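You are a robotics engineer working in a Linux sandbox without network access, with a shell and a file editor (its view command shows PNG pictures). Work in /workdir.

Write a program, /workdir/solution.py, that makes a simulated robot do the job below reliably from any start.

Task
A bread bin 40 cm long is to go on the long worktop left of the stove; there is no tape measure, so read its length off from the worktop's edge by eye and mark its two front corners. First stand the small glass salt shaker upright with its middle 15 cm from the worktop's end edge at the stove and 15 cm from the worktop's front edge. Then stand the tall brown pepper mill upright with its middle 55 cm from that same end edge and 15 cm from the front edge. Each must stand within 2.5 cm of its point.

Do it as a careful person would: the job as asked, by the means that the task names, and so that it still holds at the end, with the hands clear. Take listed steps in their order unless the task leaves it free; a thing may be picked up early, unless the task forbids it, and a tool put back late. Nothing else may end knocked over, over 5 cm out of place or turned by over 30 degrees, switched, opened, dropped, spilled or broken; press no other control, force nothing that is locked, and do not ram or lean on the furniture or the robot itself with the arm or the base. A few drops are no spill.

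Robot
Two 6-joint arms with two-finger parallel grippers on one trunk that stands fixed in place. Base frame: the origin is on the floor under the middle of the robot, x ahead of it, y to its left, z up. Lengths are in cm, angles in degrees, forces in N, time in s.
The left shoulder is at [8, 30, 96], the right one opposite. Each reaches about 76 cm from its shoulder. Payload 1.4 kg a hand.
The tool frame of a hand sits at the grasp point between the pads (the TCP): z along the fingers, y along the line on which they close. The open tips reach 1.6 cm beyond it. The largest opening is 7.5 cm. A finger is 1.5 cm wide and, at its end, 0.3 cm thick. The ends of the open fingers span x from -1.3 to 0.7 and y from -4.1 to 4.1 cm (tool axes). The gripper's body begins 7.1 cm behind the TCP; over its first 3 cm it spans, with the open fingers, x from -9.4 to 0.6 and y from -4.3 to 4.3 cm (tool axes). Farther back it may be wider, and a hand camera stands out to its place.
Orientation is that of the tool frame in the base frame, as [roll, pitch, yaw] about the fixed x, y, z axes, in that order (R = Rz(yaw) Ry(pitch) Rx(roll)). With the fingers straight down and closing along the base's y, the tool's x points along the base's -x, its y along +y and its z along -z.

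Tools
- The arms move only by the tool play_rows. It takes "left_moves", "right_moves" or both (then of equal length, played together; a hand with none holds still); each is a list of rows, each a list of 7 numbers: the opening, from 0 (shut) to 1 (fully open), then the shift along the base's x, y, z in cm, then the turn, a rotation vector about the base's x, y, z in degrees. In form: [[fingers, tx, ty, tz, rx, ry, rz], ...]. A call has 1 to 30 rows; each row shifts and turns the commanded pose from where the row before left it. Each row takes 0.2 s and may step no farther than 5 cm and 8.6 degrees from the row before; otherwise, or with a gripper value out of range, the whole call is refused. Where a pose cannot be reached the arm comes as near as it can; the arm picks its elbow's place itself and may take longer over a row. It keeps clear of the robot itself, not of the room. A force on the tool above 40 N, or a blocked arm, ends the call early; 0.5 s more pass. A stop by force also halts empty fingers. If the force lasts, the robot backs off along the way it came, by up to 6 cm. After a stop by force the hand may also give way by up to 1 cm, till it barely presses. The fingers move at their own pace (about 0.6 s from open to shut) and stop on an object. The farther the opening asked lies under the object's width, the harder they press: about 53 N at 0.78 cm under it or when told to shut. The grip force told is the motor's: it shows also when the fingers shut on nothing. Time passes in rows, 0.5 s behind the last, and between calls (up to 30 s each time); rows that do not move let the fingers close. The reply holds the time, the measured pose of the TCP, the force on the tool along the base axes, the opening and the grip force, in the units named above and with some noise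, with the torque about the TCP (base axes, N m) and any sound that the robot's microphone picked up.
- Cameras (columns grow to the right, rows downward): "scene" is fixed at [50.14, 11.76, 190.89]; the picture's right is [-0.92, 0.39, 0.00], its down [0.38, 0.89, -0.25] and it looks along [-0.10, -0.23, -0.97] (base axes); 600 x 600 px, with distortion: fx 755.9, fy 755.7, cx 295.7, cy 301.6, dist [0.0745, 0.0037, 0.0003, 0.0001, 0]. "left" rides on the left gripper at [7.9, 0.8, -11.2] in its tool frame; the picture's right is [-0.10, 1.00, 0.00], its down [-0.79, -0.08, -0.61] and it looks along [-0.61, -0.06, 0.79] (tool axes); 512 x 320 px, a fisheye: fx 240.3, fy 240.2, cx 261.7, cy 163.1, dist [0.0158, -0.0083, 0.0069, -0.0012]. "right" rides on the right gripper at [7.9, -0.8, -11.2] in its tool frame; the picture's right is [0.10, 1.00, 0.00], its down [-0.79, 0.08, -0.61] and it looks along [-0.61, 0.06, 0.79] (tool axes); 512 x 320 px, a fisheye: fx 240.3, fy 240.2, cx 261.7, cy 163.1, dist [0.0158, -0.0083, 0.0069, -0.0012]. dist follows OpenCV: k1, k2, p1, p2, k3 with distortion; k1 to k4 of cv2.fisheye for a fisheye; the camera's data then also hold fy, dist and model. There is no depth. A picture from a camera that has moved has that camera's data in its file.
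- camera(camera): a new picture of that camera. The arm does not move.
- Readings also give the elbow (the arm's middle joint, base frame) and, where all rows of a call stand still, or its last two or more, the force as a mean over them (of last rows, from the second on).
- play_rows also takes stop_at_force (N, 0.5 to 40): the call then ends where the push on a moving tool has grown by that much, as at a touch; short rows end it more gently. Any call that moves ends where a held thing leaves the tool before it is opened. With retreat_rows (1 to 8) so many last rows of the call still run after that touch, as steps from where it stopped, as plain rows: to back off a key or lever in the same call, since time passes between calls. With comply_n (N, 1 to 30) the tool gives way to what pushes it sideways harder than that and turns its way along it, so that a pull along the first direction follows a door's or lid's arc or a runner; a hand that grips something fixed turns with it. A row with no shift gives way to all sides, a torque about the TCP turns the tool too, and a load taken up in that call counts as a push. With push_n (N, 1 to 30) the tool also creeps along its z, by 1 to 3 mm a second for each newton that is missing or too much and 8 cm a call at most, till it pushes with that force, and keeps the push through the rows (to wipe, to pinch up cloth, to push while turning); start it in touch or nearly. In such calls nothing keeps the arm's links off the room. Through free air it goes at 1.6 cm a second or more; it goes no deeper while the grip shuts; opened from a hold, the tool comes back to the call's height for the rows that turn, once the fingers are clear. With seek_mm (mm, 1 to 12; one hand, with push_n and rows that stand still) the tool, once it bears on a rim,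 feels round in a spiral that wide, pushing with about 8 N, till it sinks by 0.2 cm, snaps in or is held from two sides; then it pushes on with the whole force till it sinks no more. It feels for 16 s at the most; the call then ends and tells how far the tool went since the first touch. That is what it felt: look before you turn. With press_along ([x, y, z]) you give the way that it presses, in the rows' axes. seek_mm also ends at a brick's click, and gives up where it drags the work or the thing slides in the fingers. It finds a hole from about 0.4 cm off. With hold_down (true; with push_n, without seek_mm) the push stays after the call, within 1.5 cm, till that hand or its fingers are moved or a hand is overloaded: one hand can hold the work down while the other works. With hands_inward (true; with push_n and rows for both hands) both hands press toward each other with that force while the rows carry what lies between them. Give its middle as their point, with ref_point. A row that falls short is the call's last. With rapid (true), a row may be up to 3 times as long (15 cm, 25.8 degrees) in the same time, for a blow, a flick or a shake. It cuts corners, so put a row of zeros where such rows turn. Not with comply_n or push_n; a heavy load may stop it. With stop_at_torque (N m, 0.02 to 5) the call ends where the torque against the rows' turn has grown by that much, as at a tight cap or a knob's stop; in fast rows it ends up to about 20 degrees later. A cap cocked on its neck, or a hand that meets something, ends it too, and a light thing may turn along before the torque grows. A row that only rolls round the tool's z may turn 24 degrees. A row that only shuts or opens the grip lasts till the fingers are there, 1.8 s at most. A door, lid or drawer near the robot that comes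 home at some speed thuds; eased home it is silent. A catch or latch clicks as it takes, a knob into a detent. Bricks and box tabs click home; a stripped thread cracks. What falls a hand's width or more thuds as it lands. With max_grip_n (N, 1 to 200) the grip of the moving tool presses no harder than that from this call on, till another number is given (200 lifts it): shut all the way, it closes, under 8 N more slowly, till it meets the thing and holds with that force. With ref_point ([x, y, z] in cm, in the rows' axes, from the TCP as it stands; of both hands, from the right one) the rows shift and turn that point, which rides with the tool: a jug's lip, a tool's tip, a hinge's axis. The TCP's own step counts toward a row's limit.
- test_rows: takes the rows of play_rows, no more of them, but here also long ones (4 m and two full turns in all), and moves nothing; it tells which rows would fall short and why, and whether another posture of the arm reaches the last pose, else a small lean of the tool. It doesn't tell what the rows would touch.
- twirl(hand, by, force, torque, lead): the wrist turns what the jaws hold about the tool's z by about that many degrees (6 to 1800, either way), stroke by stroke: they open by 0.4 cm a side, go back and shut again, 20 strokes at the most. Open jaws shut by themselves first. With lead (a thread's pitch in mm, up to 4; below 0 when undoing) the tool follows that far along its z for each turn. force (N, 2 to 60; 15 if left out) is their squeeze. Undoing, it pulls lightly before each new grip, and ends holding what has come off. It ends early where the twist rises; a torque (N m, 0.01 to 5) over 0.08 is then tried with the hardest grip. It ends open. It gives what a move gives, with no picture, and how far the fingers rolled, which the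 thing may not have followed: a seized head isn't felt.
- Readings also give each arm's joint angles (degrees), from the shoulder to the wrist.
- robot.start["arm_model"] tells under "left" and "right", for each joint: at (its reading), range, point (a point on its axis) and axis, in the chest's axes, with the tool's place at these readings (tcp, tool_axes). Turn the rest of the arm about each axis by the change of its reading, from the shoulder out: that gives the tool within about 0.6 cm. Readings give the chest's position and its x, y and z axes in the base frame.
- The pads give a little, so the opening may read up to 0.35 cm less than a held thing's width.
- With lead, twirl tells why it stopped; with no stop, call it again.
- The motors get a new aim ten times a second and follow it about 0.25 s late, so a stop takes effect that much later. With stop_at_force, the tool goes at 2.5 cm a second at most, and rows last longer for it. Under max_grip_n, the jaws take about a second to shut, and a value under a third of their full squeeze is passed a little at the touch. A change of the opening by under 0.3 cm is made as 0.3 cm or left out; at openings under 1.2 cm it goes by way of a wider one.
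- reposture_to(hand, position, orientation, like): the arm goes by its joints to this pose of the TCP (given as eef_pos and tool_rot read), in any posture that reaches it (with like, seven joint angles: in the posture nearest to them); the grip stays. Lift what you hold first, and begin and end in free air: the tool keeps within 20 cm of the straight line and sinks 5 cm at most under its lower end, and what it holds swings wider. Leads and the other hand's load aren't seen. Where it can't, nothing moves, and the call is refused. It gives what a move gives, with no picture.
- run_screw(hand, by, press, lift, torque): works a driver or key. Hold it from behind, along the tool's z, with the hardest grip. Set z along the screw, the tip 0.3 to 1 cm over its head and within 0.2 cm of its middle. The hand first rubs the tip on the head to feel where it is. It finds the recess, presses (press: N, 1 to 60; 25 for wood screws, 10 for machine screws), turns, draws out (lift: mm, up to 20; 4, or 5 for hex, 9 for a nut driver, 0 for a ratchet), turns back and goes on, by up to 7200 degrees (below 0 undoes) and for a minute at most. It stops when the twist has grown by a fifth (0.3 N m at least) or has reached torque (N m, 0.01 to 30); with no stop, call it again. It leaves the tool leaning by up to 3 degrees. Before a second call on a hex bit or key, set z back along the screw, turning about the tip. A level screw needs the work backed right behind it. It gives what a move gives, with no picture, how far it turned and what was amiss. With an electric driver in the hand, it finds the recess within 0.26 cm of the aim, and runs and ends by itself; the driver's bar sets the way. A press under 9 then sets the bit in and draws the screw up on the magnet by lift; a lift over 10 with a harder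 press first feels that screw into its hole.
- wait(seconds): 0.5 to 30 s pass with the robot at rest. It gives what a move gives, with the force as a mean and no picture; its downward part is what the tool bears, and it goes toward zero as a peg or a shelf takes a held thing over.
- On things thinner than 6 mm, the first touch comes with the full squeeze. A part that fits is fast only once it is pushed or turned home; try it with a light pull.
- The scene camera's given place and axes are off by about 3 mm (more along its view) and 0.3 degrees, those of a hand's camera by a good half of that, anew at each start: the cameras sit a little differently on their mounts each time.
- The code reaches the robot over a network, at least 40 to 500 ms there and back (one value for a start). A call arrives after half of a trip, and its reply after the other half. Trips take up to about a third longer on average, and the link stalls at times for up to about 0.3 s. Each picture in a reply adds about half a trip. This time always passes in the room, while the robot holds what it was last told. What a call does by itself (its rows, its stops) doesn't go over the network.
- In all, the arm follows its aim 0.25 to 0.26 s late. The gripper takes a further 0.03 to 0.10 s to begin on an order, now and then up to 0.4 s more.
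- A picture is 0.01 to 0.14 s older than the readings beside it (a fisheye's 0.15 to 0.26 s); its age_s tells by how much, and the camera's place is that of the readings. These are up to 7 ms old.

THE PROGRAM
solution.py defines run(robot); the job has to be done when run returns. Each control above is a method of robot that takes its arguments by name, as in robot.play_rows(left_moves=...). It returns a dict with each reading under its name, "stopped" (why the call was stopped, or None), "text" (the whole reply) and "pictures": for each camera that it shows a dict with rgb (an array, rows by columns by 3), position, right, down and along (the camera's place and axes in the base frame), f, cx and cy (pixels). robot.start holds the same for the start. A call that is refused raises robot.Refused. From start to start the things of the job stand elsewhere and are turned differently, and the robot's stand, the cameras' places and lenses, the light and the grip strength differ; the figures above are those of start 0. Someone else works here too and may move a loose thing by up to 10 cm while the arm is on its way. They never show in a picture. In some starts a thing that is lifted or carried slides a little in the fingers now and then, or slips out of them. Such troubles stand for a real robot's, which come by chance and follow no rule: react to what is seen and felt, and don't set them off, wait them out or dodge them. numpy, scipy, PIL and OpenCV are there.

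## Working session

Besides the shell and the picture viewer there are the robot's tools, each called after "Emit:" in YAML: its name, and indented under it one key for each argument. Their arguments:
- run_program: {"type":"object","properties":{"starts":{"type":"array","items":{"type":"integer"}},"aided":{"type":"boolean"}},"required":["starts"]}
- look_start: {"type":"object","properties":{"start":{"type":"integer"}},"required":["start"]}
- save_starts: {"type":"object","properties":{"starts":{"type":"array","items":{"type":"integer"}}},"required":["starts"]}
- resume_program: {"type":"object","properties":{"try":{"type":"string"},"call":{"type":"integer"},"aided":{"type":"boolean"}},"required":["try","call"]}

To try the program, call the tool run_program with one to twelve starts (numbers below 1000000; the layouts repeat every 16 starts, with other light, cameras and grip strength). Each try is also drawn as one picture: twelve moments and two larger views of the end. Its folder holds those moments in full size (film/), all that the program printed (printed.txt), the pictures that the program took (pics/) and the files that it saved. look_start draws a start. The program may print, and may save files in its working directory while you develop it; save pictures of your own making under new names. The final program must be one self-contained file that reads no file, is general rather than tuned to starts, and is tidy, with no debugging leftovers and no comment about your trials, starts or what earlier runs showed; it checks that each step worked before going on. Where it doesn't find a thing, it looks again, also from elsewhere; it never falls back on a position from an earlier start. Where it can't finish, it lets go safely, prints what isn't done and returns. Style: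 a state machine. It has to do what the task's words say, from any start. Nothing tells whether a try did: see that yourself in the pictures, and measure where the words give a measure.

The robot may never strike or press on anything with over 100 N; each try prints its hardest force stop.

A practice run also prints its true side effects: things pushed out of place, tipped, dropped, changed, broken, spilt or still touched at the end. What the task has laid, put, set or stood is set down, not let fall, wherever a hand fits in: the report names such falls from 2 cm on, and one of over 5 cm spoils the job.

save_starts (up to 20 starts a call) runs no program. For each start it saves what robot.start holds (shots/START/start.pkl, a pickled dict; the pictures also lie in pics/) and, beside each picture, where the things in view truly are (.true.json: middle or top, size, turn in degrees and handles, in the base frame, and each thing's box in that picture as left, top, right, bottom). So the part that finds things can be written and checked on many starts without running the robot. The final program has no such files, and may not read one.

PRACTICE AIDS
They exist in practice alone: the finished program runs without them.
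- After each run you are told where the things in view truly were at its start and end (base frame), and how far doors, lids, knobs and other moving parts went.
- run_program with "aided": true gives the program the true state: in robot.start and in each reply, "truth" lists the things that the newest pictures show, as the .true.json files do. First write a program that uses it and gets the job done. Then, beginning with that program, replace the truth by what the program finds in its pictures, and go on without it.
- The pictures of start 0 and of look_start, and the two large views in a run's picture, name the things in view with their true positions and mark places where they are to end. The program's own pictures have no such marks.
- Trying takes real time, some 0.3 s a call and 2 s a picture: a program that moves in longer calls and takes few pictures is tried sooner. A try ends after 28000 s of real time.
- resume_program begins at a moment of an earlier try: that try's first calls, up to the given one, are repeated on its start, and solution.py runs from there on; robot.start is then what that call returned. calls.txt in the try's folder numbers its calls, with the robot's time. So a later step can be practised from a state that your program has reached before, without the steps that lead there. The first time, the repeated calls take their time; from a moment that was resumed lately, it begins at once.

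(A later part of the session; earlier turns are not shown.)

```bash
cd /workdir && cat src/c_arm.py
```

```text
# --- The arms ---

class Interrupted(Exception):
    """A move ended early."""

    def __init__(self, arm, reason):
        super().__init__(reason)
        self.arm = arm


# The hand as balls in the tool's axes: x, y, z and radius.
HAND_BALLS = np.array(
    [(x, side * y, z, r) for side in (1, -1) for x, y, z, r in (
        (-0.2, 3.9, 1.0, 0.7), (0.1, 3.9, -2.0, 0.6), (-3.0, 3.9, -2.0, 0.6), (0.1, 3.9, -5.0, 0.6),
        (-6.0, 3.9, -5.0, 0.6), (-1.4, 2.4, -8.8, 2.2), (-7.4, 2.4, -8.8, 2.2))]
    + [(-4.4, 0.0, -13.0, 3.8), (-4.4, 0.0, -18.0, 4.0), (-4.4, 0.0, -24.0, 4.2),
       (3.5, 0.0, -13.0, 1.3), (8.6, 0.0, -12.2, 2.0)])
CUBE = lattice(*[[-1.0, 1.0]] * 3).reshape(-1, 3)
TRANSIT = TOP + 26.0  # the hand passes over everything on the worktop at this height


class Arm:
    """One arm. Its poses are true ones: the readings, corrected by what the hand camera has seen."""

    def __init__(self, robot, side):
        self.robot, self.side = robot, side
        self.outward = 1.0 if side == "left" else -1.0
        self.twist = Twist()
        self.offset = np.zeros(3)
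        self.opening = 1.0
        self.take_readings(robot.start)
        self.aim, self.aim_axes = self.read_position, self.read_axes

        model = robot.start["arm_model"][side]
        base, shoulder, _, elbow, wrist, yaw_joint, roll_joint = np.array(model["point"])
        tool_axes = np.array(model["tool_axes"]).T
        self.base = np.array(robot.start["chest position"]) + [base[0], base[1], shoulder[2]]
        self.shoulder_out = level_distance(shoulder, base)
        self.upper_arm, self.forearm = np.linalg.norm(elbow - shoulder), np.linalg.norm(wrist - elbow)
        self.knuckle = (roll_joint - model["tcp"]) @ tool_axes
        self.knuckle[2] = ((yaw_joint - model["tcp"]) @ tool_axes)[2]
        self.wrist_link = np.linalg.norm((wrist - model["tcp"]) @ tool_axes - self.knuckle)

    def take_readings(self, reply):
        self.read_position = np.array(reply[self.side + "_eef_pos"], float)
        self.read_axes = Rotation.from_euler("xyz", reply[self.side + "_tool_rot"], degrees=True).as_matrix()
        self.elbow = np.array(reply[self.side + "_elbow"], float)
        self.width = reply[self.side + "_width"]

    @property
    def position(self):
        return self.read_position + self.offset

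    @property
    def axes(self):
        return self.read_axes @ self.twist.matrix

    @property
    def heading(self):
        return np.degrees(np.arctan2(-self.axes[0, 1], self.axes[1, 1]))

    @property
    def lead(self):
        """How far the command lies ahead of the soft arm."""
        return self.aim - self.read_position

    def bearing(self, points):
        away = points - self.base
        return np.degrees(np.arctan2(away[..., 1], away[..., 0]))

    def linkage(self, positions, axes):
        """Elbow, wrist and the reach to spare at these poses."""
        axes = axes @ self.twist.matrix.T
        knuckle = positions - self.offset + axes @ self.knuckle
        outward = level_direction(self.bearing(knuckle))
        normal = np.cross(UP, outward)
        link = axes[..., 2] - normal * (axes[..., 2] * normal).sum(-1, keepdims=True)
        wrist = knuckle - self.wrist_link * link / np.linalg.norm(link, axis=-1, keepdims=True)
        shoulder = self.base + self.shoulder_out * outward
        stretch = np.linalg.norm(wrist - shoulder, axis=-1, keepdims=True)
        toward = (wrist - shoulder) / stretch
        run = (stretch ** 2 + self.upper_arm ** 2 - self.forearm ** 2) / (2 * stretch)
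        rise = np.sqrt((self.upper_arm ** 2 - run ** 2).clip(0))
        elbow = shoulder + run * toward + rise * np.cross(toward, normal)
        return elbow, wrist, self.upper_arm + self.forearm - stretch[..., 0]

    def hide_in(self, scene):
        """Blank this arm in a scene picture."""
        wrist = self.position + self.axes @ HAND_BALLS[-3, :3]
        for ends in ((self.base, self.elbow), (self.elbow, wrist)):
            scene.hide(np.array(ends)[:, None] + 4.5 * CUBE)
        hand = np.vstack([HAND_BALLS[:, None, :3] + (HAND_BALLS[:, None, 3:] + 1.0) * CUBE,
                          [(-12.0, 0.0, -17.0) + 4.5 * CUBE]])
        scene.hide(self.position + hand @ self.axes.T)

    def play(self, rows):
        for first in range(0, len(rows), 30):
            batch = np.array(rows[first:first + 30], float)
            try:
                reply = self.robot.play_rows(**{self.side + "_moves": batch.tolist()})
            except self.robot.Refused as refusal:
                raise Interrupted(self, str(refusal)) from refusal
            self.take_readings(reply)
            self.aim = self.aim + batch[:, 1:4].sum(0)
            for spin in batch[:, 4:]:
                self.aim_axes = Rotation.from_rotvec(spin, degrees=True).as_matrix() @ self.aim_axes
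            if reply["stopped"] or "out of reach" in reply["text"]:
                self.aim, self.aim_axes = self.read_position, self.read_axes
            if reply["stopped"]:
                raise Interrupted(self, reply["stopped"])

    def step_to(self, position, axes):
        """The shift and the turn that take the command to a pose, with no allowance for sag."""
        spin = Rotation.from_matrix(axes @ self.twist.matrix.T @ self.aim_axes.T).as_rotvec(degrees=True)
        return position - self.offset - self.aim, spin

    def reaches(self, way, axes):
        rows = [np.concatenate([[1.0], *self.step_to(way[0], axes)]).tolist()]
        rows += [[1.0, *step.tolist(), 0.0, 0.0, 0.0] for step in np.diff(way, axis=0)]
        return "fall short" not in self.robot.test_rows(**{self.side + "_moves": rows})["text"]

    def shift(self, by, spin=np.zeros(3), speed=1.5):
        """Shift and turn the command, at `speed` cm a row at most, easing in and out."""
        steps = int(np.ceil(max(np.linalg.norm(by) / speed, np.linalg.norm(spin) / min(7.5, 3.0 * speed), 1.0)))
        shares = np.convolve(np.ones(steps) / steps, [0.5, 0.5])
        self.play([[self.opening, *(by * share), *(spin * share)] for share in shares])

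    def go(self, position, axes, speed=3.5):
        self.shift(*self.step_to(position, axes), speed)

    def settle(self, position, axes, within):
        """Bring the reading to a pose, leading the command by what the soft joints fall short."""
        for attempt in range(4):
            miss = position - self.position
            spin = Rotation.from_matrix(axes @ self.axes.T).as_rotvec(degrees=True)
            there = np.linalg.norm(miss) < within and np.linalg.norm(spin) < 1.5
            if there or (attempt and np.linalg.norm(self.lead + miss) > 3.0):
                return
            self.shift(miss, spin)

    def way_out(self, position, heading):
        """Back and up from between the things, then to where the hand passes over everything."""
        ahead = level_direction(heading)
        clear = position + np.interp(position[2] - TOP, [15.0, 21.0], [7.0, 0.0]) * (UP - ahead)
        back = max(level_distance(clear, self.base) - 42.0, 0.0)
        return [position, clear, at_height(clear - back * ahead, TRANSIT)]

    def grip(self, opening):
        """Move the fingers gently to an opening."""
        openings = np.append(np.linspace(self.width / 7.5, opening, 6)[1:], [opening] * 2).clip(0.0, 1.0)
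        self.opening = opening
        self.play([[value, 0, 0, 0, 0, 0, 0] for value in openings])

    def parking_place(self, swing=25.0, reach=19.0):
        return at_height(self.base + reach * level_direction(self.outward * swing), TRANSIT)

    def park(self, swing=25.0, reach=19.0, dip=48.0):
        self.go(self.parking_place(swing, reach), hand_axes(self.outward * swing, dip))

    def look(self, yaw):
        """A picture of the hand camera at its true pose, without the gripper. `yaw` is the room's."""
        picture = Picture(self.robot.camera(camera=self.side)["pictures"][self.side])
        half = self.width / 2
        for side in (1, -1):
            finger = [(x, side * y, z) for y in (half - 0.1, half + 0.7)
                      for x, z in ((0.8, 1.8), (-1.5, 1.8), (0.8, -7.1), (-9.6, -7.1))]
            picture.hide(self.read_position + np.array(finger) @ self.read_axes.T)
        body = lattice(np.linspace(-9.6, 0.8, 5), span(4.8, 1.2), [-9.5, -6.9])
        picture.hide(self.read_position + body @ self.read_axes.T)
        picture.set_neutral(np.nanmedian(picture.tones.reshape(-1, 3), axis=0))

        normals, spread = straight_lines(picture)
        self.twist.learn(normals @ picture.axes.T @ self.read_axes, spread, turn(-yaw) @ self.read_axes)
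        correction = self.axes @ self.read_axes.T
        picture.position = self.position + correction @ (picture.position - self.read_position)
        picture.axes = correction @ picture.axes
        return picture


# --- Planning ---

STAND_OFFS = (12.0, 8.0, 4.0, 0.0)  # the hand looks again at each of these distances from the grasp
LIFT = 2.5


@dataclass
class Station:
    """A place where a hand takes up or stands a thing."""
    arm: Arm
    thing: Thing
    foot: np.ndarray
    heading: float
    dip: float
    picking: bool

    @property
    def axes(self):
        return hand_axes(self.heading, self.dip)

    @cached_property
    def grip_height(self):
        """A flatter hand grips higher up, to keep its camera off the worktop."""
        lowest = (HAND_BALLS[:, :3] @ self.axes[2] - HAND_BALLS[:, 3]).min()
        return np.clip(1.6 - lowest, *self.thing.grip_heights)

    def hand_place(self, stand_off=0.0):
        grip = self.grip_height
        height = np.interp(stand_off, STAND_OFFS[::-1], [grip, grip + 0.6, grip + 2.8, self.thing.height + 4.5])
        return self.foot + height * UP - stand_off * level_direction(self.heading)

    @property
    def way(self):
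        """The way of the empty hand to or from this station, from its high end down."""
        if not self.picking:
            return self.arm.way_out(self.hand_place(), self.heading)[::-1]
        back = max(STAND_OFFS[0], level_distance(self.foot, self.arm.base) - 42.0)
        return [at_height(self.hand_place(back), TRANSIT)] + [self.hand_place(s) for s in STAND_OFFS]

    def kinship(self, other):
        """1 for the same station, falling to 0 for unlike ones."""
        apart = np.array([(self.heading - other.heading) / 12.0, (self.dip - other.dip) / 6.0,
                          level_distance(self.foot, other.foot) / 3.0])
        return (self.arm is other.arm and self.picking == other.picking) * np.exp(-apart @ apart)


@dataclass
class Plan:
    pick: Station
    place: Station
    path: np.ndarray  # rows of x, y, z and heading for the hand, at the height of the grasp
    cost: float


def densify(corners, step):
    legs = [np.linspace(a, b, int(np.linalg.norm((b - a)[:3]) / step) + 2)[1:] for a, b in zip(corners, corners[1:])]
    return np.vstack([corners[0]] + legs)


class Planner:
    """Chooses the arm, the hand's direction and a way that keep clear of everything."""

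    UNSAFE = 100.0

    def __init__(self, worktop, arms):
        self.worktop, self.arms = worktop, arms
        self.setbacks = []  # (penalty, station) for stations that did not work

    def cost(self, arm, positions, axes, standing, load=None):
        """Penalty for what comes close on these poses; from UNSAFE on they are not to be taken."""
        elbow, wrist, spare = arm.linkage(positions, axes)
        centres = [positions[:, None] + HAND_BALLS[:, :3] @ np.swapaxes(axes, -1, -2),
                   np.linspace(elbow, wrist, 6, axis=1)]
        radii = [HAND_BALLS[:, 3], np.full(6, 3.8)]
        top = (self.worktop.distances(centres[0])[0] - radii[0]).min()
        if load:
            centres.append(positions[:, None] + np.outer([load.radius - load.grip_heights[0], 0.0], UP))
            radii.append([load.radius] * 2)
        centres, radii = np.concatenate(centres, axis=1), np.concatenate(radii)
        clutter, stove = ((d - radii).min() for d in self.worktop.distances(centres)[1:])
        tall = min([(np.hypot((level_distance(centres, foot) - thing.radius).clip(0),
                              (centres[..., 2] - TOP - thing.height).clip(0)) - radii).min()
                    for thing, foot in standing.items()], default=np.inf)
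        total = 0.0
        for gap, least, ample, weight in ((spare.min(), -1.0, 3.0, 2.0), (top, 0.3, 2.5, 2.0), (tall, 0.4, 4.0, 2.0),
                                          (stove, 0.0, 4.0, 1.0), (clutter, -np.inf, 2.5, 1.0)):
            total += weight * max(ample - gap, 0.0) ** 2 + self.UNSAFE * (gap < least)
        return total

    def best_station(self, arm, thing, foot, dip, picking, standing):
        options = []
        for skew in span(52.5, 7.5):
            station = Station(arm, thing, foot, arm.bearing(foot) + skew, dip, picking)
            cost = self.cost(arm, densify(station.way, 1.5), station.axes, standing) + (skew / 20.0) ** 2
            options.append((cost + sum(penalty * station.kinship(s) for penalty, s in self.setbacks), station))
        return min(options, key=lambda option: option[0])

    def best_path(self, pick, place, standing):
        arm = pick.arm
        first, last = (np.append(s.hand_place(), s.heading - arm.bearing(s.foot)) for s in (pick, place))
        routes = [[first, last]]
        for share, heading, distance in product((0.15, 0.5, 0.85), range(0, 360, 45), (6.0, 13.0)):
            via = first + share * (last - first) + np.append(distance * level_direction(heading), 0.0)
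            if self.worktop.local(via[:3])[0] > 6.0:
                routes.append([first, via, last])
        options = []
        for route in routes:
            path = densify(route, 1.5)
            path[:, 3] += arm.bearing(path[:, :3])
            cost = self.cost(arm, path[:, :3] + LIFT * UP, hand_axes(path[:, 3], pick.dip), standing, pick.thing)
            options.append((cost + 0.1 * len(path) + 0.3 * len(route), path))
        return min(options, key=lambda option: option[0])

    def cheapest(self, thing, goal, standing):
        """The best plan by which one arm takes the thing to the goal, or None."""
        foot = standing[thing]
        others = {other: place for other, place in standing.items() if other is not thing}
        best = None
        for arm, (rank, dip) in product(self.arms, enumerate(thing.dips)):
            bound = best.cost if best else self.UNSAFE
            pick_cost, pick = self.best_station(arm, thing, foot, dip, True, others)
            place_cost, place = self.best_station(arm, thing, goal, dip, False, others)
            cost = 0.4 * rank + pick_cost + place_cost + 0.05 * level_distance(foot, arm.base)
            if cost < bound:
                path_cost, path = self.best_path(pick, place, others)
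                if cost + path_cost < bound:
                    best = Plan(pick, place, path, cost + path_cost)
        return best

    def plan(self, thing, goal, standing):
        """The best plan that the robot finds within its reach, or None."""
        for _ in range(12):
            plan = self.cheapest(thing, goal, standing)
            if plan is None:
                break
            beyond = [s for s in (plan.pick, plan.place) if not s.arm.reaches(s.way, s.axes)]
            if not beyond:
                return plan
            self.setbacks += [(self.UNSAFE, station) for station in beyond]
        return None

    def detour(self, thing, goal, standing):
        """A plan that stands one of the things on a free spot, after which `thing` can go to its goal."""
        spots = [self.worktop.point(*spot) for spot in product((10.0, 19.0), (27.0, 35.0, 43.0, 67.0))]
        moves = sorted(product(standing, spots), key=lambda move: level_distance(standing[move[0]], move[1]))
        for mover, spot in moves:
            if level_distance(standing[mover], spot) > 4.0 and self.cheapest(thing, goal, {**standing, mover: spot}):
                plan = self.plan(mover, spot, standing)
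                if plan:
                    return plan
        return None
```

```bash
cd /workdir && cat src/a_vision.py src/b_things.py
```

```text
"""Mark the front corners of a bread bin on the worktop with the salt shaker and the pepper mill.

The scene camera measures the worktop's corner and finds the two things. The hand cameras steer
each grasp, and find the stove's edge where the scene camera does not show it.
Lengths are in cm and angles in degrees, in the base frame unless said otherwise.
"""

from dataclasses import dataclass
from enum import Enum, auto
from functools import cached_property
from itertools import product

import cv2
import numpy as np
from scipy import ndimage
from scipy.spatial.transform import Rotation

TOP = 91.4  # height of the kitchen's worktop
UP = np.array([0.0, 0.0, 1.0])


# --- Geometry ---

def turn(angle):
    """Rotation about the vertical."""
    return Rotation.from_euler("z", angle, degrees=True).as_matrix()


def level_direction(heading):
    h = np.radians(heading)
    return np.stack([np.cos(h), np.sin(h), np.zeros_like(h)], -1)


def hand_axes(heading, dip):
    """Tool axes with the fingers `dip` below the horizon, closing level, the camera underneath."""
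    along = level_direction(heading) * np.cos(np.radians(dip)) - UP * np.sin(np.radians(dip))
    across = level_direction(np.add(heading, 90.0))
    return np.stack([np.cross(across, along), across, along], -1)


def lattice(*ranges):
    return np.stack(np.meshgrid(*ranges, indexing="ij"), -1)


def span(half, step):
    count = round(half / step)
    return np.arange(-count, count + 1) * step


def plane_grid(xs, ys, yaw, height=0.0):
    """Points at a height over the worktop; xs and ys run along its edges."""
    return lattice(xs, ys, [TOP + height])[:, :, 0] @ turn(yaw).T


def at_height(point, z):
    return np.array([point[0], point[1], z])


def level_distance(a, b):
    return np.linalg.norm(np.subtract(a, b)[..., :2], axis=-1)


def ramp(value, zero, one):
    """Soft threshold; what is not seen (NaN) counts as 0."""
    return np.nan_to_num(np.clip((value - zero) / (one - zero), 0.0, 1.0))


def row_quantile(values, share, fewest):
    """Quantile of what is seen in each row; 0 where fewer than `fewest` values are seen."""
    values = np.sort(values, axis=1)
    seen = np.isfinite(values).sum(1)
    picked = values[np.arange(len(values)), (share * np.maximum(seen - 1, 0)).astype(int)]
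    return np.where(seen >= fewest, picked, 0.0)


# --- Pictures ---

class Picture:
    """A picture as logarithms of lightness, red over green and blue over red.

    Pixels that are hidden by the robot or lie outside the picture read NaN.
    """

    def __init__(self, data):
        self.lens = data
        self.position = np.array(data["position"], float)
        self.axes = np.array([data["right"], data["down"], data["along"]], float).T
        smooth = cv2.GaussianBlur(np.asarray(data["rgb"], np.float32), (0, 0), 0.6)
        r, g, b = np.moveaxis(np.log(smooth + 8.0), -1, 0)
        self.tones = np.stack([(r + g + b) / 3, r - g, b - r], -1)
        self.light = self.tones[..., 0].copy()
        if data["model"] == "fisheye":
            v, u = np.indices(self.light.shape)
            self.tones[np.hypot(u - data["cx"], v - data["cy"]) > 1.07 * data["f"]] = np.nan

    def pixels_of_rays(self, rays):
        lens, k = self.lens, self.lens["dist"]
        x, y, z = np.moveaxis(rays.astype(np.float32), -1, 0)
        if lens["model"] == "fisheye":
            r = np.hypot(x, y) + 1e-6
            t = np.arctan2(r, z)
            s = t * np.polyval(np.float32([k[3], k[2], k[1], k[0], 1]), t * t) / r
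            a, b = x * s, y * s
        else:
            x, y = x / z, y / z
            r2 = x * x + y * y
            s = np.polyval(np.float32([k[4], k[1], k[0], 1]), r2)
            a = x * s + 2 * k[2] * x * y + k[3] * (r2 + 2 * x * x)
            b = y * s + 2 * k[3] * x * y + k[2] * (r2 + 2 * y * y)
        return np.stack([lens["f"] * a + lens["cx"], lens["fy"] * b + lens["cy"]], -1).astype(np.float32)

    def pixels(self, points):
        return self.pixels_of_rays((points - self.position) @ self.axes)

    def sample(self, points):
        """Tones at points of the room."""
        pixels = self.pixels(points).reshape(len(points), -1, 2)
        tones = cv2.remap(self.tones, pixels, None, cv2.INTER_LINEAR, borderValue=(np.nan,) * 4)
        return tones.reshape(points.shape)

    @cached_property
    def glints(self):
        return cv2.dilate(cv2.morphologyEx(self.light, cv2.MORPH_TOPHAT, np.ones((6, 6))), np.ones((11, 11)))

    def glint(self, points):
        """How far the brightest small spot near each point stands out."""
        return cv2.remap(self.glints, self.pixels(points)[None], None, cv2.INTER_LINEAR)[0]

    def hide(self, points):
        """Blank the convex hull of these points."""
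        mask = np.zeros(self.light.shape, np.uint8)
        outline = cv2.convexHull(np.round(self.pixels(points.reshape(-1, 3))).astype(np.int32))
        cv2.fillConvexPoly(mask, outline, 1)
        self.tones[mask > 0] = np.nan

    def set_neutral(self, tone):
        """Count all tones from this one, which cancels exposure and colour cast."""
        self.tones -= np.float32(tone)


def circle(count):
    return level_direction(np.arange(count) * 360.0 / count)


def ring_tones(picture, feet, height, radii):
    """Tones [foot, radius, angle, tone] on level rings around upright axes."""
    rings = np.multiply.outer(radii, circle(24)) + height * UP
    return picture.sample(feet[:, None, None] + rings)


# --- The worktop ---

def find_front_edge(picture):
    """(yaw, offset) of the worktop's front edge: the innermost long step in lightness."""
    xs = np.arange(20.0, 62.0, 0.1)

    def steps(yaw):
        light = picture.sample(plane_grid(xs, span(70.0, 0.5), yaw))[..., 0]
        return row_quantile(light[4:] - light[:-4], 0.4, 70).clip(0)

    yaw = 0.0
    for half, step in ((15.0, 0.75), (0.6, 0.1)):
        yaw = max(yaw + span(half, step), key=lambda angle: (steps(angle) ** 2).sum())
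    rise = steps(yaw)
    peaks = np.flatnonzero((rise == ndimage.maximum_filter1d(rise, 7)) & (rise > 0.06))
    return (yaw, xs[peaks[-1] + 2]) if len(peaks) else None


def worktop_tone(picture, yaw, front):
    tones = picture.sample(plane_grid(front + np.arange(1.0, 26.0, 0.5), np.arange(-25.0, 45.0, 0.5), yaw))
    return np.nanmedian(tones.reshape(-1, 3), axis=0)


def find_end_edge(picture, yaw, front):
    """Offset of the worktop's end: the thin dark gap to the stove, with bare worktop left of it."""
    ys = np.arange(-80.0, 25.0, 0.1)
    tones = picture.sample(plane_grid(front + np.arange(0.7, 26.0, 0.25), ys, yaw)).swapaxes(0, 1)
    light = ndimage.grey_erosion(np.nan_to_num(tones[..., 0], nan=9.0), (3, 1))
    depth = np.minimum(tones[:-14, :, 0], tones[14:, :, 0]) - light[7:-7]
    depth = row_quantile(np.where(depth > -4.0, depth, np.nan), 0.35, 20)
    peaks = np.flatnonzero((depth == ndimage.maximum_filter1d(depth, 15)) & (depth > 0.1))
    if not len(peaks) or depth[peaks[-1]] < 0.2:
        return None
    gap = peaks[-1] + 7
    beside = tones[gap + 8:gap + 90, np.isfinite(tones[gap, :, 0])]
    unevenness = row_quantile(np.abs(beside[5:, :, 0] - beside[:-5, :, 0]), 0.5, 10)
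    return ys[gap] + 0.25 if unevenness.max(initial=0.0) < 0.2 else None


def grain(picture, points):
    """The worktop's fine speckle, with even contrast, on a grid of points."""
    light = picture.sample(points)[..., 0]
    seen = np.isfinite(light).astype(np.float32)
    light = np.nan_to_num(light)
    fine, coarse = (cv2.GaussianBlur(light, (0, 0), s) / (cv2.GaussianBlur(seen, (0, 0), s) + 1e-6)
                    for s in (1.2, 5.0))
    speckle = (fine - coarse) * seen
    return speckle / np.sqrt(cv2.GaussianBlur(speckle ** 2, (0, 0), 8.0) + 1e-5)


def register(picture, scene, yaw, front):
    """Shift a hand picture's camera till it shows the speckle where the scene picture does."""
    step, slack = 0.15, 30
    middle = (picture.position @ turn(yaw))[1]
    points = plane_grid(front + np.arange(-3.5, 26.0, step), middle + np.arange(-15.0, 35.0, step), yaw)
    known = grain(scene, points)
    matches = []
    for rise in span(3.0, 0.25):
        seen = grain(picture, points - rise * UP)[slack:-slack, slack:-slack]
        match = cv2.matchTemplate(known, seen, cv2.TM_CCORR_NORMED)
        i, j = np.unravel_index(match.argmax(), match.shape)
        shift = turn(yaw) @ [(i - slack) * step, (j - slack) * step, rise]
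        matches.append((match.max(), match.std(), shift))
    best, spread, shift = max(matches, key=lambda m: m[0])
    if best < max(0.15, 5.0 * spread):
        return False
    picture.position = picture.position + shift
    return True


class Worktop:
    """The worktop's frame, from its front corner at the stove, and what stands on it."""

    CELL = 0.25
    CLUTTER_HEIGHT = 5.5
    STOVE_HEIGHT = 13.0

    def __init__(self, yaw, front, end):
        self.yaw, self.front, self.end = yaw, front, end
        self.clutter_distance = None

    def point(self, inward, along):
        return turn(self.yaw) @ [self.front + inward, self.end + along, TOP]

    def local(self, points):
        """Distance from the front edge, from the end edge and from the top."""
        return points @ turn(self.yaw) - [self.front, self.end, TOP]

    def grid(self, step, height=0.0):
        return plane_grid(self.front + np.arange(0.0, 50.0, step), self.end + np.arange(0.0, 100.0, step),
                          self.yaw, height)

    def map_clutter(self, picture):
        """Whatever has sharp outlines or a foreign colour is taken for a low obstacle."""
        tones = picture.sample(self.grid(self.CELL, self.CLUTTER_HEIGHT / 2))
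        slope = np.hypot(*np.gradient(tones, axis=(0, 1)))
        sharp = slope[..., 0] + 2.0 * slope[..., 1] + slope[..., 2] > 0.16
        foreign = (np.abs(tones[..., 1]) > 0.3) | (np.abs(tones[..., 2]) > 0.8)
        marks = ndimage.binary_closing(sharp | foreign, iterations=2)
        margin = int(3.0 / self.CELL)
        marks[:margin] = marks[:, :margin] = False
        labels, _ = ndimage.label(marks)
        marks &= np.bincount(labels.ravel())[labels] * self.CELL ** 2 > 2.5
        marks[-1] = True
        self.clutter_distance = ndimage.distance_transform_edt(~ndimage.binary_fill_holes(marks)) * self.CELL

    def distances(self, points):
        """Distances of points from the top, from the clutter and from what stands on the stove."""
        inward, along, height = np.moveaxis(self.local(points), -1, 0)
        outside = np.maximum(-inward, 0.0)
        clutter = ndimage.map_coordinates(self.clutter_distance, [inward / self.CELL, along / self.CELL],
                                          order=1, mode="nearest")
        return (np.where(outside > 0.0, np.hypot(outside, height.clip(0)), height),
                np.hypot(clutter + outside, (height - self.CLUTTER_HEIGHT).clip(0)),
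                np.hypot((along + 3.0).clip(0), (height - self.STOVE_HEIGHT).clip(0)))


# --- The two things ---

def mill_from_above(picture, feet):
    """Likeness (0 to 1) to the mill's head: a dark brown rim around a steel nut."""
    light, red, _ = np.moveaxis(ring_tones(picture, feet, 15.5, [2.1, 2.75]), -1, 0)
    rim = (ramp(red[:, 0], 0.0, 0.15) * ramp(red[:, 0], 0.75, 0.55)).mean(1)
    step = red[:, 0] - red[:, 1] + 0.3 * (light[:, 1] - light[:, 0])
    outline = np.sort(ramp(step, 0.05, 0.4), axis=1)[:, 8:].mean(1) * ramp(row_quantile(step, 0.4, 12), 0.0, 0.25)
    nut = ring_tones(picture, feet, 17.3, [0.25])[:, 0, :, 1].mean(1)
    return rim ** 2 * outline * ramp(red[:, 0].mean(1) - nut, 0.0, 0.2)


def shaker_from_above(picture, feet):
    """Likeness (0 to 1) to the shaker's cap: a dark grey, glinting disc with plain worktop around it."""
    rings = ring_tones(picture, feet, 7.9, [0.3, 0.7, 1.05, 1.4, 2.05, 2.6, 3.2])
    light, red, blue = np.moveaxis(rings, -1, 0)
    low, around, high = (row_quantile(light[:, 5], share, 17) for share in (0.25, 0.5, 0.75))
    outside = np.where(np.isfinite(light[:, 4:6]), light[:, 4:6], around[:, None, None])
    step = np.sort(outside.max(1) - light[:, 1:4].min(1), axis=1)[:, 2:12].mean(1)
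    dark = ramp(light[:, 1:3].mean((1, 2)) - around, -0.1, -0.4) * ramp(light[:, 1].mean(1), -0.25, -0.55)
    tint = blue[:, :2].mean((1, 2))
    grey = (ramp(tint - blue[:, 3].mean(1), -0.2, 0.1) * ramp(tint, 0.6, 0.4)
            * ramp(np.abs(red[:, :4].mean((1, 2))), 0.2, 0.08))
    plain = ((high > low) * ramp(high - low, 0.9, 0.45) * ramp(around, -0.9, -0.55)
             * ramp(row_quantile(blue[:, 5], 0.5, 17), -0.4, -0.2)
             * ramp(row_quantile(np.abs(red[:, 4:]).max(1), 0.7, 15), 0.3, 0.15))
    return ramp(step, 0.05, 0.6) * dark * grey * plain * ramp(picture.glint(feet + 8.2 * UP), 0.0, 0.95)


def brown(tones):
    return ramp(tones[..., 1], -0.05, 0.15)


def white(tones):
    return ramp(tones[..., 2], -0.05, 0.2)


def any_tone(tones):
    return np.full(tones.shape[:-1], 0.8)


@dataclass(frozen=True)
class Part:
    """A convex part of a thing's side view; outline that faces outside `facing` is not used."""
    profile: tuple  # (height, radius) pairs
    tone: object
    facing: tuple = (-1.0, 1.0)  # range of the outline normal's upward component


@dataclass(frozen=True)
class Thing:
    name: str
    goal: tuple  # from the front edge, from the end edge
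    radius: float
    height: float
    grip_heights: tuple
    grip_widths: tuple
    dips: tuple  # of the fingers, the best first
    from_above: object
    parts: tuple
    seam: tuple  # height and radius of the dark line around it

    def hull(self, foot, margin):
        rings = [circle(12) * (r + margin) + z * UP for part in self.parts for z, r in part.profile]
        return foot + np.concatenate(rings + [circle(12) * (self.radius + margin), [self.height * UP]])


SHAKER = Thing(
    name="salt shaker", goal=(15.0, 15.0), radius=2.1, height=8.8,
    grip_heights=(5.2, 7.3), grip_widths=(2.6, 4.5), dips=(38.0, 44.0, 32.0, 52.0, 28.0, 24.0, 21.0, 18.0),
    from_above=shaker_from_above, seam=(3.1, 1.85),
    parts=(Part(((0.45, 1.85), (3.1, 1.85), (5.2, 1.7)), white),
           Part(((6.85, 1.62), (7.7, 1.6), (8.3, 1.25), (8.65, 0.7), (8.8, 0.1)), any_tone)))
MILL = Thing(
    name="pepper mill", goal=(15.0, 55.0), radius=2.8, height=18.0,
    grip_heights=(10.0, 10.5), grip_widths=(3.7, 5.7), dips=(33.0, 39.0, 27.0, 45.0, 21.0, 15.0),
    from_above=mill_from_above, seam=(12.05, 2.2),
    parts=(Part(((0.0, 2.65), (0.5, 2.78), (11.7, 2.22)), brown, (-1.0, 0.3)),
           Part(((12.1, 2.2), (15.4, 2.38), (16.0, 2.2), (16.4, 1.8)), brown, (-0.3, 0.5))))


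def sightings_from_above(picture, worktop, thing):
    """(likeness, foot) of the best places for the upright thing in a scene picture."""
    feet = worktop.grid(0.4)[4:112, 4:]
    likeness = np.concatenate([thing.from_above(picture, rows.reshape(-1, 3)) for rows in np.array_split(feet, 9)])
    likeness = likeness.reshape(feet.shape[:2])
    sightings = []
    for _ in range(4):
        peak = feet[np.unravel_index(likeness.argmax(), likeness.shape)]
        likeness[level_distance(feet, peak) < 3.5] = 0.0
        sightings.append(refine_from_above(picture, thing, peak))
    return sightings


def refine_from_above(picture, thing, foot):
    near = foot + lattice(span(1.0, 0.1), span(1.0, 0.1), [0.0]).reshape(-1, 3)
    likeness = thing.from_above(picture, near).astype(float)
    return likeness.max(), np.average(near, axis=0, weights=likeness ** 4 + 1e-12)


def outline_probes(thing, sight):
    """Per part: points and outward normals of its outline, seen along `sight` (camera to foot)."""
    ahead = sight * [1, 1, 0] / np.linalg.norm(sight[:2])
    plane = np.array([np.cross(ahead, UP), UP])
    probes = []
    for part in thing.parts:
        rays = sight + np.concatenate([circle(48) * r + z * UP for z, r in part.profile])
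        flat = (rays * (sight @ ahead / (rays @ ahead))[:, None] - sight) @ plane.T
        hull = cv2.convexHull(flat.astype(np.float32))[:, 0]
        hull = np.vstack([hull, hull[:1]])
        run = np.concatenate([[0.0], np.cumsum(np.linalg.norm(np.diff(hull, axis=0), axis=1))])
        marks = np.linspace(0.0, run[-1], 36, endpoint=False)
        before, points, after = (np.stack([np.interp(marks + s, run, c, period=run[-1]) for c in hull.T], -1)
                                 for s in (-0.1, 0.0, 0.1))
        normals = (after - before)[:, ::-1] * [1, -1]
        normals /= np.linalg.norm(normals, axis=1, keepdims=True)
        normals *= np.sign(((points - points.mean(0)) * normals).sum(1))[:, None]
        used = (normals[:, 1] >= part.facing[0]) & (normals[:, 1] <= part.facing[1])
        probes.append((part, points[used] @ plane, normals[used] @ plane))
    return probes


def mean_of_seen(values):
    """Mean of each row; where little is seen it tends to a middling value."""
    seen = np.isfinite(values)
    return (np.where(seen, values, 0.0).sum(1) + 0.8) / (seen.sum(1) + 2.0)


def from_the_side(picture, thing, sight, feet, reach):
    """Likeness (0 to 1) of each part, and of the seam, to a side view of the thing."""
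    fits = []
    for part, points, normals in outline_probes(thing, sight):
        outer, inner, core = (picture.sample(feet[:, None] + points + normals * s) for s in (reach, -reach, -0.5))
        contrast = np.abs(outer - inner) @ np.float32([1.0, 2.5, 1.5])
        fits.append(mean_of_seen(contrast / (contrast + 0.3) * part.tone(core)))
    height, radius = thing.seam
    facing = np.degrees(np.arctan2(-sight[1], -sight[0]))
    seam = feet[:, None] + radius * level_direction(facing + span(45.0, 15.0)) + height * UP
    light = [picture.sample(seam + s * UP)[..., 0] for s in (-0.4, 0.4, -reach / 3, 0.0, reach / 3)]
    depth = (np.min(light[:2], axis=0) - np.min(light[2:], axis=0)).clip(0)
    fits.append(mean_of_seen(depth / (depth + 0.1)))
    return np.stack(fits, -1)


def fit_from_the_side(picture, thing, expected, doubt):
    """(likeness, foot) of the upright thing in a hand picture, within `doubt` of the expected foot."""
    foot = expected
    for reach, halves, steps in ((0.3, doubt * np.array([1.0, 0.9, 0.7]), (0.24, 0.6, 0.25)),
                                 (0.18, (0.3, 1.2, 0.6), (0.06, 0.15, 0.075))):
        sight = foot - picture.position
        ahead = sight + thing.height / 2 * UP
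        ahead /= np.linalg.norm(ahead)
        aside = np.cross(ahead, UP) / np.linalg.norm(ahead[:2])
        feet = foot + lattice(*map(span, halves, steps)).reshape(-1, 3) @ [aside, ahead, UP]
        likeness = from_the_side(picture, thing, sight, feet, reach) @ [0.45, 0.4, 0.15]
        foot = feet[np.argmax(likeness - 0.04 * (((feet - expected) / doubt) ** 2).sum(1))]
    parts = from_the_side(picture, thing, sight, foot[None], 0.25)[0]
    return np.prod(parts.clip([0.0, 0.0, 0.25]) ** [0.4, 0.35, 0.25]), foot


# --- The hand's true orientation ---

def straight_lines(picture):
    """Unit normals (camera axes) of the planes through a picture's straight edges, and their spread."""
    focal, centre = 230.0, np.array([400, 260])
    v, u = np.indices(2 * centre[::-1])
    pixels = picture.pixels_of_rays(np.stack([u - centre[0], v - centre[1], np.full(u.shape, focal)], -1))
    flat = cv2.remap(picture.light, pixels, None, cv2.INTER_CUBIC, borderMode=cv2.BORDER_REPLICATE)
    flat = np.clip((flat - np.median(flat)) * 85.0 + 150.0, 0, 255).astype(np.uint8)
    seen = np.isfinite(cv2.remap(picture.tones, pixels, None, cv2.INTER_LINEAR, borderValue=(np.nan,) * 4)[..., 0])
    seen = ndimage.binary_erosion(seen, iterations=4)
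    found = cv2.createLineSegmentDetector(cv2.LSD_REFINE_STD, quant=0.7).detect(flat)[0]
    ends = np.zeros((0, 2, 2)) if found is None else found.reshape(-1, 2, 2)
    ends = ends[ndimage.map_coordinates(seen, ends.mean(1).T[::-1], order=0)]
    rays = np.concatenate([ends - centre, np.full((len(ends), 2, 1), focal)], -1)
    rays /= np.linalg.norm(rays, axis=-1, keepdims=True)
    normals = np.cross(rays[:, 0], rays[:, 1])
    length = np.linalg.norm(normals, axis=1)
    long = length > 0.05
    return normals[long] / length[long, None], np.hypot(0.004, 0.0012 / length[long])


class Twist:
    """The turn from the tool's axes as read to the true ones.

    It is found from the kitchen's tiles, cupboards and edges, which run along the room's three axes.
    """

    TRIALS = lattice(*[np.radians(span(10.0, 1.25))] * 3).reshape(-1, 3)

    def __init__(self):
        self.matrix = np.eye(3)
        self.turns = Rotation.from_rotvec(self.TRIALS).as_matrix()
        self.votes = np.zeros(len(self.TRIALS))

    def learn(self, normals, spread, axes):
        """`normals` are in the tool's axes, and `axes` are these, as read, in the room's axes."""
        misfit = np.abs(axes @ self.turns @ normals.T).min(1)
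        self.votes = 0.75 * self.votes + np.exp(-0.5 * (misfit / np.hypot(spread, 0.012)) ** 2) @ (0.01 / spread)
        likely = self.votes * np.exp(-0.5 * (self.TRIALS ** 2).sum(1) / 0.35 ** 2)
        pooled = twist = self.turns[np.argmax(likely)]
        stiffness = 1.0 / np.radians(0.4) ** 2
        for _ in range(10):
            turned = normals @ twist.T
            nearest = axes[np.abs(turned @ axes.T).argmin(1)]
            misfit = (turned * nearest).sum(1)
            slope = np.cross(turned, nearest)
            weighted = slope.T / (spread * (1.0 + (misfit / (2.0 * spread)) ** 2)) ** 2
            drift = Rotation.from_matrix(twist @ pooled.T).as_rotvec()
            step = np.linalg.solve(weighted @ slope + stiffness * np.eye(3), weighted @ misfit + stiffness * drift)
            twist = Rotation.from_rotvec(-step).as_matrix() @ twist
        self.matrix = twist
```

```bash
cd /workdir && for s in 5 7 11 12 13; do echo "== $s"; grep -E "off \{|plan|TEXT|width" runs/009_start$s/trace.txt | cut -c1-170; done
```

```text
== 5
10   off {'pepper mill': [4.88, 6.86], 'salt shaker': [8.9, 15.04]}
10   plan salt shaker right [32.0, 58.93, 16.29, 11.94, 18.0] [44.87, -18.63, 91.4]
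21   width 7.51 lead [0.38, 0.33, -0.16] miss [0.06, -0.33, 0.1] offset [-0.97, -1.08, -0.13] twist [0.11, -1.34, 5.11]
23   width 3.56 lead [0.18, 0.22, -0.29] miss [0.26, -0.22, 0.23] offset [-0.97, -1.08, -0.13] twist [0.11, -1.34, 5.11]
30   width 3.53 lead [0.38, 0.03, 0.95] miss [0.06, -0.02, 2.67] offset [-0.97, -1.08, -0.13] twist [0.11, -1.34, 5.11]
37   width 3.53 lead [-0.26, -0.08, -0.52] miss [0.7, 0.09, 0.66] offset [-0.97, -1.08, -0.13] twist [0.11, -1.34, 5.11]
44   off {'pepper mill': [4.88, 6.86], 'salt shaker': [0.97, 1.31]}
44   plan salt shaker right [38.0, 17.65, 16.29, 2.99, 3.0] [44.87, -18.63, 91.4]
56   width 7.51 lead [0.51, 0.28, 0.34] miss [0.19, 0.02, -0.04] offset [-0.84, -0.03, -0.29] twist [-1.41, -0.19, 4.83]
58   width 3.56 lead [0.44, 0.22, 0.24] miss [0.26, 0.08, 0.06] offset [-0.84, -0.03, -0.29] twist [-1.41, -0.19, 4.83]
61   width 3.56 lead [0.19, 0.0, 0.66] miss [0.51, 0.29, 3.39] offset [-0.84, -0.03, -0.29] twist [-1.41, -0.19, 4.83]
69   width 3.56 lead [0.02, -0.03, 0.04] miss [0.68, 0.32, 0.1] offset [-0.84, -0.03, -0.29] twist [-1.41, -0.19, 4.83]
76   off {'pepper mill': [4.88, 6.86], 'salt shaker': [0.37, 0.24]}
76   plan pepper mill left [33.0, -2.33, -12.51, 3.49, 7.0] [44.94, 21.37, 91.4]
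89   width 7.51 lead [0.36, 0.09, 0.13] miss [-0.08, 0.06, 0.02] offset [-0.5, -0.28, 0.01] twist [0.06, -1.3, -0.1]
91   width 4.59 lead [0.32, 0.08, 0.14] miss [-0.04, 0.07, 0.01] offset [-0.5, -0.28, 0.01] twist [0.06, -1.3, -0.1]
92   width 4.37 lead [0.44, 0.03, 0.76] miss [4.72, 6.98, 1.89] offset [-0.5, -0.28, 0.01] twist [0.06, -1.3, -0.1]
95   width 4.36 lead [0.16, 0.01, -0.07] miss [5.0, 7.0, 1.83] offset [-0.5, -0.28, 0.01] twist [0.06, -1.3, -0.1]
102   off {'pepper mill': [4.31, 6.93], 'salt shaker': [0.37, 0.22]}
102   plan pepper mill left [33.0, -2.26, -12.51, 3.46, 7.0] [44.94, 21.37, 91.4]
115   width 7.45 lead [0.08, 0.03, -0.2] miss [-0.11, -0.07, 0.25] offset [-0.46, -0.15, 0.1] twist [0.06, -1.24, -0.08]
117   width 4.55 lead [0.03, -0.07, -0.16] miss [-0.06, 0.03, 0.21] offset [-0.46, -0.15, 0.1] twist [0.06, -1.24, -0.08]
121   width 4.55 lead [0.19, -0.2, 1.07] miss [-0.22, 0.16, 2.82] offset [-0.46, -0.15, 0.1] twist [0.06, -1.24, -0.08]
129   width 4.55 lead [-0.16, -0.06, -0.39] miss [0.13, 0.02, 0.25] offset [-0.46, -0.15, 0.1] twist [0.06, -1.24, -0.08]
134   off {'pepper mill': [0.35, -0.05], 'salt shaker': [0.35, 0.23]}
== 7
10   off {'pepper mill': [2.47, -6.65], 'salt shaker': [5.57, 4.82]}
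10   plan salt shaker right [38.0, 24.86, 22.41, 3.93, 6.0] [50.0, -11.85, 91.4]
25   width 7.51 lead [-0.08, 0.12, 0.74] miss [0.14, 0.12, -0.41] offset [0.15, 0.47, -1.22] twist [0.02, 2.44, -3.61]
27   width 3.62 lead [-0.09, 0.16, 0.7] miss [0.15, 0.08, -0.37] offset [0.15, 0.47, -1.22] twist [0.02, 2.44, -3.61]
29   width 3.19 lead [0.29, 0.3, 1.8] miss [5.34, 4.76, 1.86] offset [0.15, 0.47, -1.22] twist [0.02, 2.44, -3.61]
34   width 3.19 lead [-0.12, 0.05, 0.48] miss [5.75, 5.01, 1.25] offset [0.15, 0.47, -1.22] twist [0.02, 2.44, -3.61]
41   off {'pepper mill': [2.47, -6.65], 'salt shaker': [5.34, 5.13]}
41   plan salt shaker right [38.0, 25.25, 22.41, 3.93, 6.0] [50.0, -11.85, 91.4]
53   width 7.51 lead [0.14, 0.07, -0.27] miss [0.12, -0.13, 0.07] offset [-0.14, 0.67, -1.09] twist [-0.0, 2.23, -3.63]
55   width 3.56 lead [0.13, 0.03, -0.33] miss [0.13, -0.09, 0.13] offset [-0.14, 0.67, -1.09] twist [-0.0, 2.23, -3.63]
59   width 3.56 lead [0.24, 0.13, 1.17] miss [0.02, -0.19, 2.83] offset [-0.14, 0.67, -1.09] twist [-0.0, 2.23, -3.63]
67   width 3.56 lead [-0.12, -0.04, -0.56] miss [0.38, -0.02, 0.1] offset [-0.14, 0.67, -1.09] twist [-0.0, 2.23, -3.63]
74   off {'pepper mill': [2.47, -6.65], 'salt shaker': [0.33, -0.07]}
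74   plan pepper mill left [33.0, -10.38, -2.42, 4.48, 6.0] [50.0, 28.15, 91.4]
86   width 7.51 lead [0.35, 0.01, -0.02] miss [-0.59, -0.16, 0.21] offset [-0.72, 1.5, -1.44] twist [-1.19, 2.71, 1.65]
88   width 4.55 lead [0.19, -0.07, -0.18] miss [-0.43, -0.08, 0.37] offset [-0.72, 1.5, -1.44] twist [-1.19, 2.71, 1.65]
91   width 4.28 lead [0.57, -0.17, 1.38] miss [1.66, -6.63, 2.86] offset [-0.72, 1.5, -1.44] twist [-1.19, 2.71, 1.65]
97   width 4.28 lead [-0.21, 0.01, -0.43] miss [2.44, -6.81, 2.11] offset [-0.72, 1.5, -1.44] twist [-1.19, 2.71, 1.65]
104   off {'pepper mill': [1.78, -6.66], 'salt shaker': [0.34, -0.07]}
104   plan pepper mill left [33.0, -10.55, -2.42, 3.53, 6.0] [50.0, 28.15, 91.4]
118   width 7.49 lead [0.06, 0.07, -0.42] miss [-0.01, -0.05, 0.24] offset [-0.38, 1.5, -1.54] twist [-1.21, 2.83, 1.65]
120   width 4.54 lead [0.04, 0.03, -0.43] miss [0.01, -0.01, 0.25] offset [-0.38, 1.5, -1.54] twist [-1.21, 2.83, 1.65]
124   width 4.54 lead [0.32, -0.02, 1.4] miss [-0.26, 0.04, 2.78] offset [-0.38, 1.5, -1.54] twist [-1.21, 2.83, 1.65]
132   width 4.54 lead [-0.22, 0.06, -0.64] miss [0.28, -0.04, 0.24] offset [-0.38, 1.5, -1.54] twist [-1.21, 2.83, 1.65]
137   off {'pepper mill': [0.14, -0.26], 'salt shaker': [0.33, -0.08]}
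== 11
14   off {'pepper mill': [6.59, -3.65], 'salt shaker': [3.13, 16.56]}
14   plan salt shaker right [38.0, 27.19, 9.83, 4.54, 13.0] [49.92, -22.39, 91.4]
26   width 7.5 lead [-0.11, 0.07, -0.47] miss [0.21, 0.02, 0.19] offset [-0.35, 0.42, -0.78] twist [1.07, 0.79, 1.38]
28   width 3.56 lead [-0.11, 0.08, -0.46] miss [0.21, 0.01, 0.18] offset [-0.35, 0.42, -0.78] twist [1.07, 0.79, 1.38]
33   width 3.51 lead [0.31, -0.07, 1.05] miss [-0.21, 0.16, 2.81] offset [-0.35, 0.42, -0.78] twist [1.07, 0.79, 1.38]
40   width 3.51 lead [-0.3, -0.12, -0.69] miss [0.4, 0.21, 0.83] offset [-0.35, 0.42, -0.78] twist [1.07, 0.79, 1.38]
47   off {'pepper mill': [6.59, -3.66], 'salt shaker': [1.02, 0.71]}
47   plan pepper mill left [33.0, -17.69, -15.83, 3.98, 7.0] [49.71, 17.61, 91.4]
59   width 7.5 lead [0.11, -0.15, -0.22] miss [-0.56, 0.05, 0.18] offset [-1.29, 0.71, -0.62] twist [-2.75, 1.31, -0.77]
61   width 4.56 lead [0.1, -0.14, -0.23] miss [-0.55, 0.04, 0.19] offset [-1.29, 0.71, -0.62] twist [-2.75, 1.31, -0.77]
62   width 4.28 lead [0.2, -0.13, 0.29] miss [5.94, -3.63, 2.17] offset [-1.29, 0.71, -0.62] twist [-2.75, 1.31, -0.77]
65   width 4.28 lead [-0.09, -0.11, -0.45] miss [6.23, -3.65, 2.16] offset [-1.29, 0.71, -0.62] twist [-2.75, 1.31, -0.77]
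72   off {'pepper mill': [5.77, -3.41], 'salt shaker': [0.98, 0.75]}
72   plan pepper mill left [33.0, -17.71, -15.83, 3.83, 6.0] [49.71, 17.61, 91.4]
84   width 7.48 lead [0.23, -0.06, -0.17] miss [-0.21, -0.15, 0.01] offset [-1.13, 0.65, -0.64] twist [-2.99, 1.44, -1.81]
86   width 4.49 lead [0.11, -0.14, -0.2] miss [-0.09, -0.07, 0.04] offset [-1.13, 0.65, -0.64] twist [-2.99, 1.44, -1.81]
90   width 4.49 lead [0.34, 0.02, 1.49] miss [-0.32, -0.23, 2.89] offset [-1.13, 0.65, -0.64] twist [-2.99, 1.44, -1.81]
99   width 4.49 lead [-0.33, 0.14, -0.43] miss [0.35, -0.35, 0.04] offset [-1.13, 0.65, -0.64] twist [-2.99, 1.44, -1.81]
104   off {'pepper mill': [0.41, -0.38], 'salt shaker': [1.02, 0.73]}
== 12
10   off {'pepper mill': [8.12, -18.16], 'salt shaker': [-5.37, 19.11]}
10   plan salt shaker right [38.0, 34.18, 8.84, 4.4, 15.0] [49.46, -23.24, 91.4]
23   width 7.5 lead [-0.0, 0.02, -0.16] miss [-0.17, -0.11, 0.18] offset [-1.63, 0.61, 1.21] twist [1.31, -3.46, -0.39]
25   width 3.6 lead [-0.01, 0.03, -0.13] miss [-0.16, -0.12, 0.15] offset [-1.63, 0.61, 1.21] twist [1.31, -3.46, -0.39]
28   width 3.3 lead [0.0, -0.44, 0.36] miss [-4.0, 14.0, 3.78] offset [-1.63, 0.61, 1.21] twist [1.31, -3.46, -0.39]
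31   width 3.3 lead [-0.38, -0.54, -0.37] miss [-3.62, 14.1, 3.72] offset [-1.63, 0.61, 1.21] twist [1.31, -3.46, -0.39]
38   off {'pepper mill': [8.12, -18.17], 'salt shaker': [-2.84, 15.66]}
38   plan salt shaker right [38.0, 28.9, 8.84, 4.12, 12.0] [49.46, -23.24, 91.4]
50   width 7.44 lead [0.25, 0.15, 0.02] miss [-0.3, -0.31, 0.24] offset [-1.59, 0.5, 1.26] twist [1.08, -3.49, -0.36]
52   width 3.6 lead [0.17, 0.02, -0.11] miss [-0.22, -0.18, 0.37] offset [-1.59, 0.5, 1.26] twist [1.08, -3.49, -0.36]
57   width 3.6 lead [0.33, 0.07, 1.23] miss [-0.38, -0.23, 2.79] offset [-1.59, 0.5, 1.26] twist [1.08, -3.49, -0.36]
65   width 3.6 lead [-0.41, -0.13, -0.33] miss [0.36, -0.03, 0.25] offset [-1.59, 0.5, 1.26] twist [1.08, -3.49, -0.36]
72   off {'pepper mill': [8.12, -18.16], 'salt shaker': [0.86, -0.18]}
72   plan pepper mill left [33.0, -31.31, -16.93, 5.12, 15.0] [49.53, 16.76, 91.4]
85   width 7.5 lead [0.08, 0.23, -0.69] miss [0.12, -0.21, 0.2] offset [-0.42, -0.32, -0.39] twist [-1.49, 0.68, 0.34]
87   width 4.56 lead [-0.0, 0.15, -0.69] miss [0.2, -0.13, 0.2] offset [-0.42, -0.32, -0.39] twist [-1.49, 0.68, 0.34]
93   width 4.53 lead [0.63, 0.05, 1.71] miss [-0.43, -0.03, 2.73] offset [-0.42, -0.32, -0.39] twist [-1.49, 0.68, 0.34]
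102   width 4.53 lead [-0.3, 0.09, -0.91] miss [0.5, -0.07, 0.24] offset [-0.42, -0.32, -0.39] twist [-1.49, 0.68, 0.34]
107   off {'pepper mill': [0.22, 0.15], 'salt shaker': [0.85, -0.18]}
== 13
1    TEXT 1.6 ['left hand out of reach, approached as far as the arm can: row 5 (row 5: joint 4 at its end (1 is at the shoulder); short by 1.4 cm and 0.0 degrees)']
3    TEXT 5.5 ['right hand out of reach, approached as far as the arm can: row 5 (row 5: joint 4 at its end (1 is at the shoulder); short by 1.5 cm and 0.0 degrees)']
10   off {'pepper mill': [-1.38, -7.33], 'salt shaker': [-6.41, 16.82]}
10   plan salt shaker right [38.0, 26.24, 7.08, 4.56, 13.0] [60.16, -23.26, 91.4]
22   width 7.51 lead [-0.32, 0.12, -0.36] miss [-0.2, -0.14, 0.06] offset [-0.33, 0.09, -0.14] twist [0.48, -0.23, -1.39]
24   width 3.56 lead [-0.32, 0.15, -0.35] miss [-0.2, -0.17, 0.05] offset [-0.33, 0.09, -0.14] twist [0.48, -0.23, -1.39]
26   width 3.24 lead [0.12, 0.26, 1.16] miss [-7.05, 16.53, 1.86] offset [-0.33, 0.09, -0.14] twist [0.48, -0.23, -1.39]
31   width 3.24 lead [-0.72, -0.14, -0.6] miss [-6.21, 16.93, 1.74] offset [-0.33, 0.09, -0.14] twist [0.48, -0.23, -1.39]
38   off {'pepper mill': [-1.38, -7.33], 'salt shaker': [-5.58, 17.27]}
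38   plan salt shaker right [38.0, 26.28, 7.08, 4.71, 14.0] [60.16, -23.26, 91.4]
50   width 7.51 lead [-0.37, 0.07, -0.36] miss [0.27, -0.17, -0.09] offset [-0.2, 0.17, -0.24] twist [0.27, -0.03, -1.32]
52   width 3.56 lead [-0.39, 0.11, -0.38] miss [0.29, -0.21, -0.07] offset [-0.2, 0.17, -0.24] twist [0.27, -0.03, -1.32]
58   width 3.56 lead [0.28, -0.04, 0.03] miss [-0.38, -0.07, 3.04] offset [-0.2, 0.17, -0.24] twist [0.27, -0.03, -1.32]
65   width 3.56 lead [-0.3, -0.08, -0.59] miss [0.2, -0.03, -0.19] offset [-0.2, 0.17, -0.24] twist [0.27, -0.03, -1.32]
72   off {'pepper mill': [-1.37, -7.33], 'salt shaker': [-0.08, 0.06]}
72   plan pepper mill left [33.0, -21.3, -13.76, 4.17, 6.0] [60.23, 16.74, 91.4]
84   width 7.51 lead [0.13, -0.12, -0.22] miss [-0.51, 0.05, 0.23] offset [-0.07, 0.7, -1.17] twist [-1.35, 2.75, 0.03]
86   width 4.59 lead [0.1, -0.16, -0.23] miss [-0.48, 0.09, 0.24] offset [-0.07, 0.7, -1.17] twist [-1.35, 2.75, 0.03]
90   width 4.59 lead [0.5, 0.03, 2.9] miss [-0.88, -0.1, 2.19] offset [-0.07, 0.7, -1.17] twist [-1.35, 2.75, 0.03]
99   width 4.57 lead [-0.17, 0.17, -0.47] miss [-0.21, -0.24, 0.27] offset [-0.07, 0.7, -1.17] twist [-1.35, 2.75, 0.03]
104   off {'pepper mill': [0.18, -0.58], 'salt shaker': [-0.05, 0.04]}
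```

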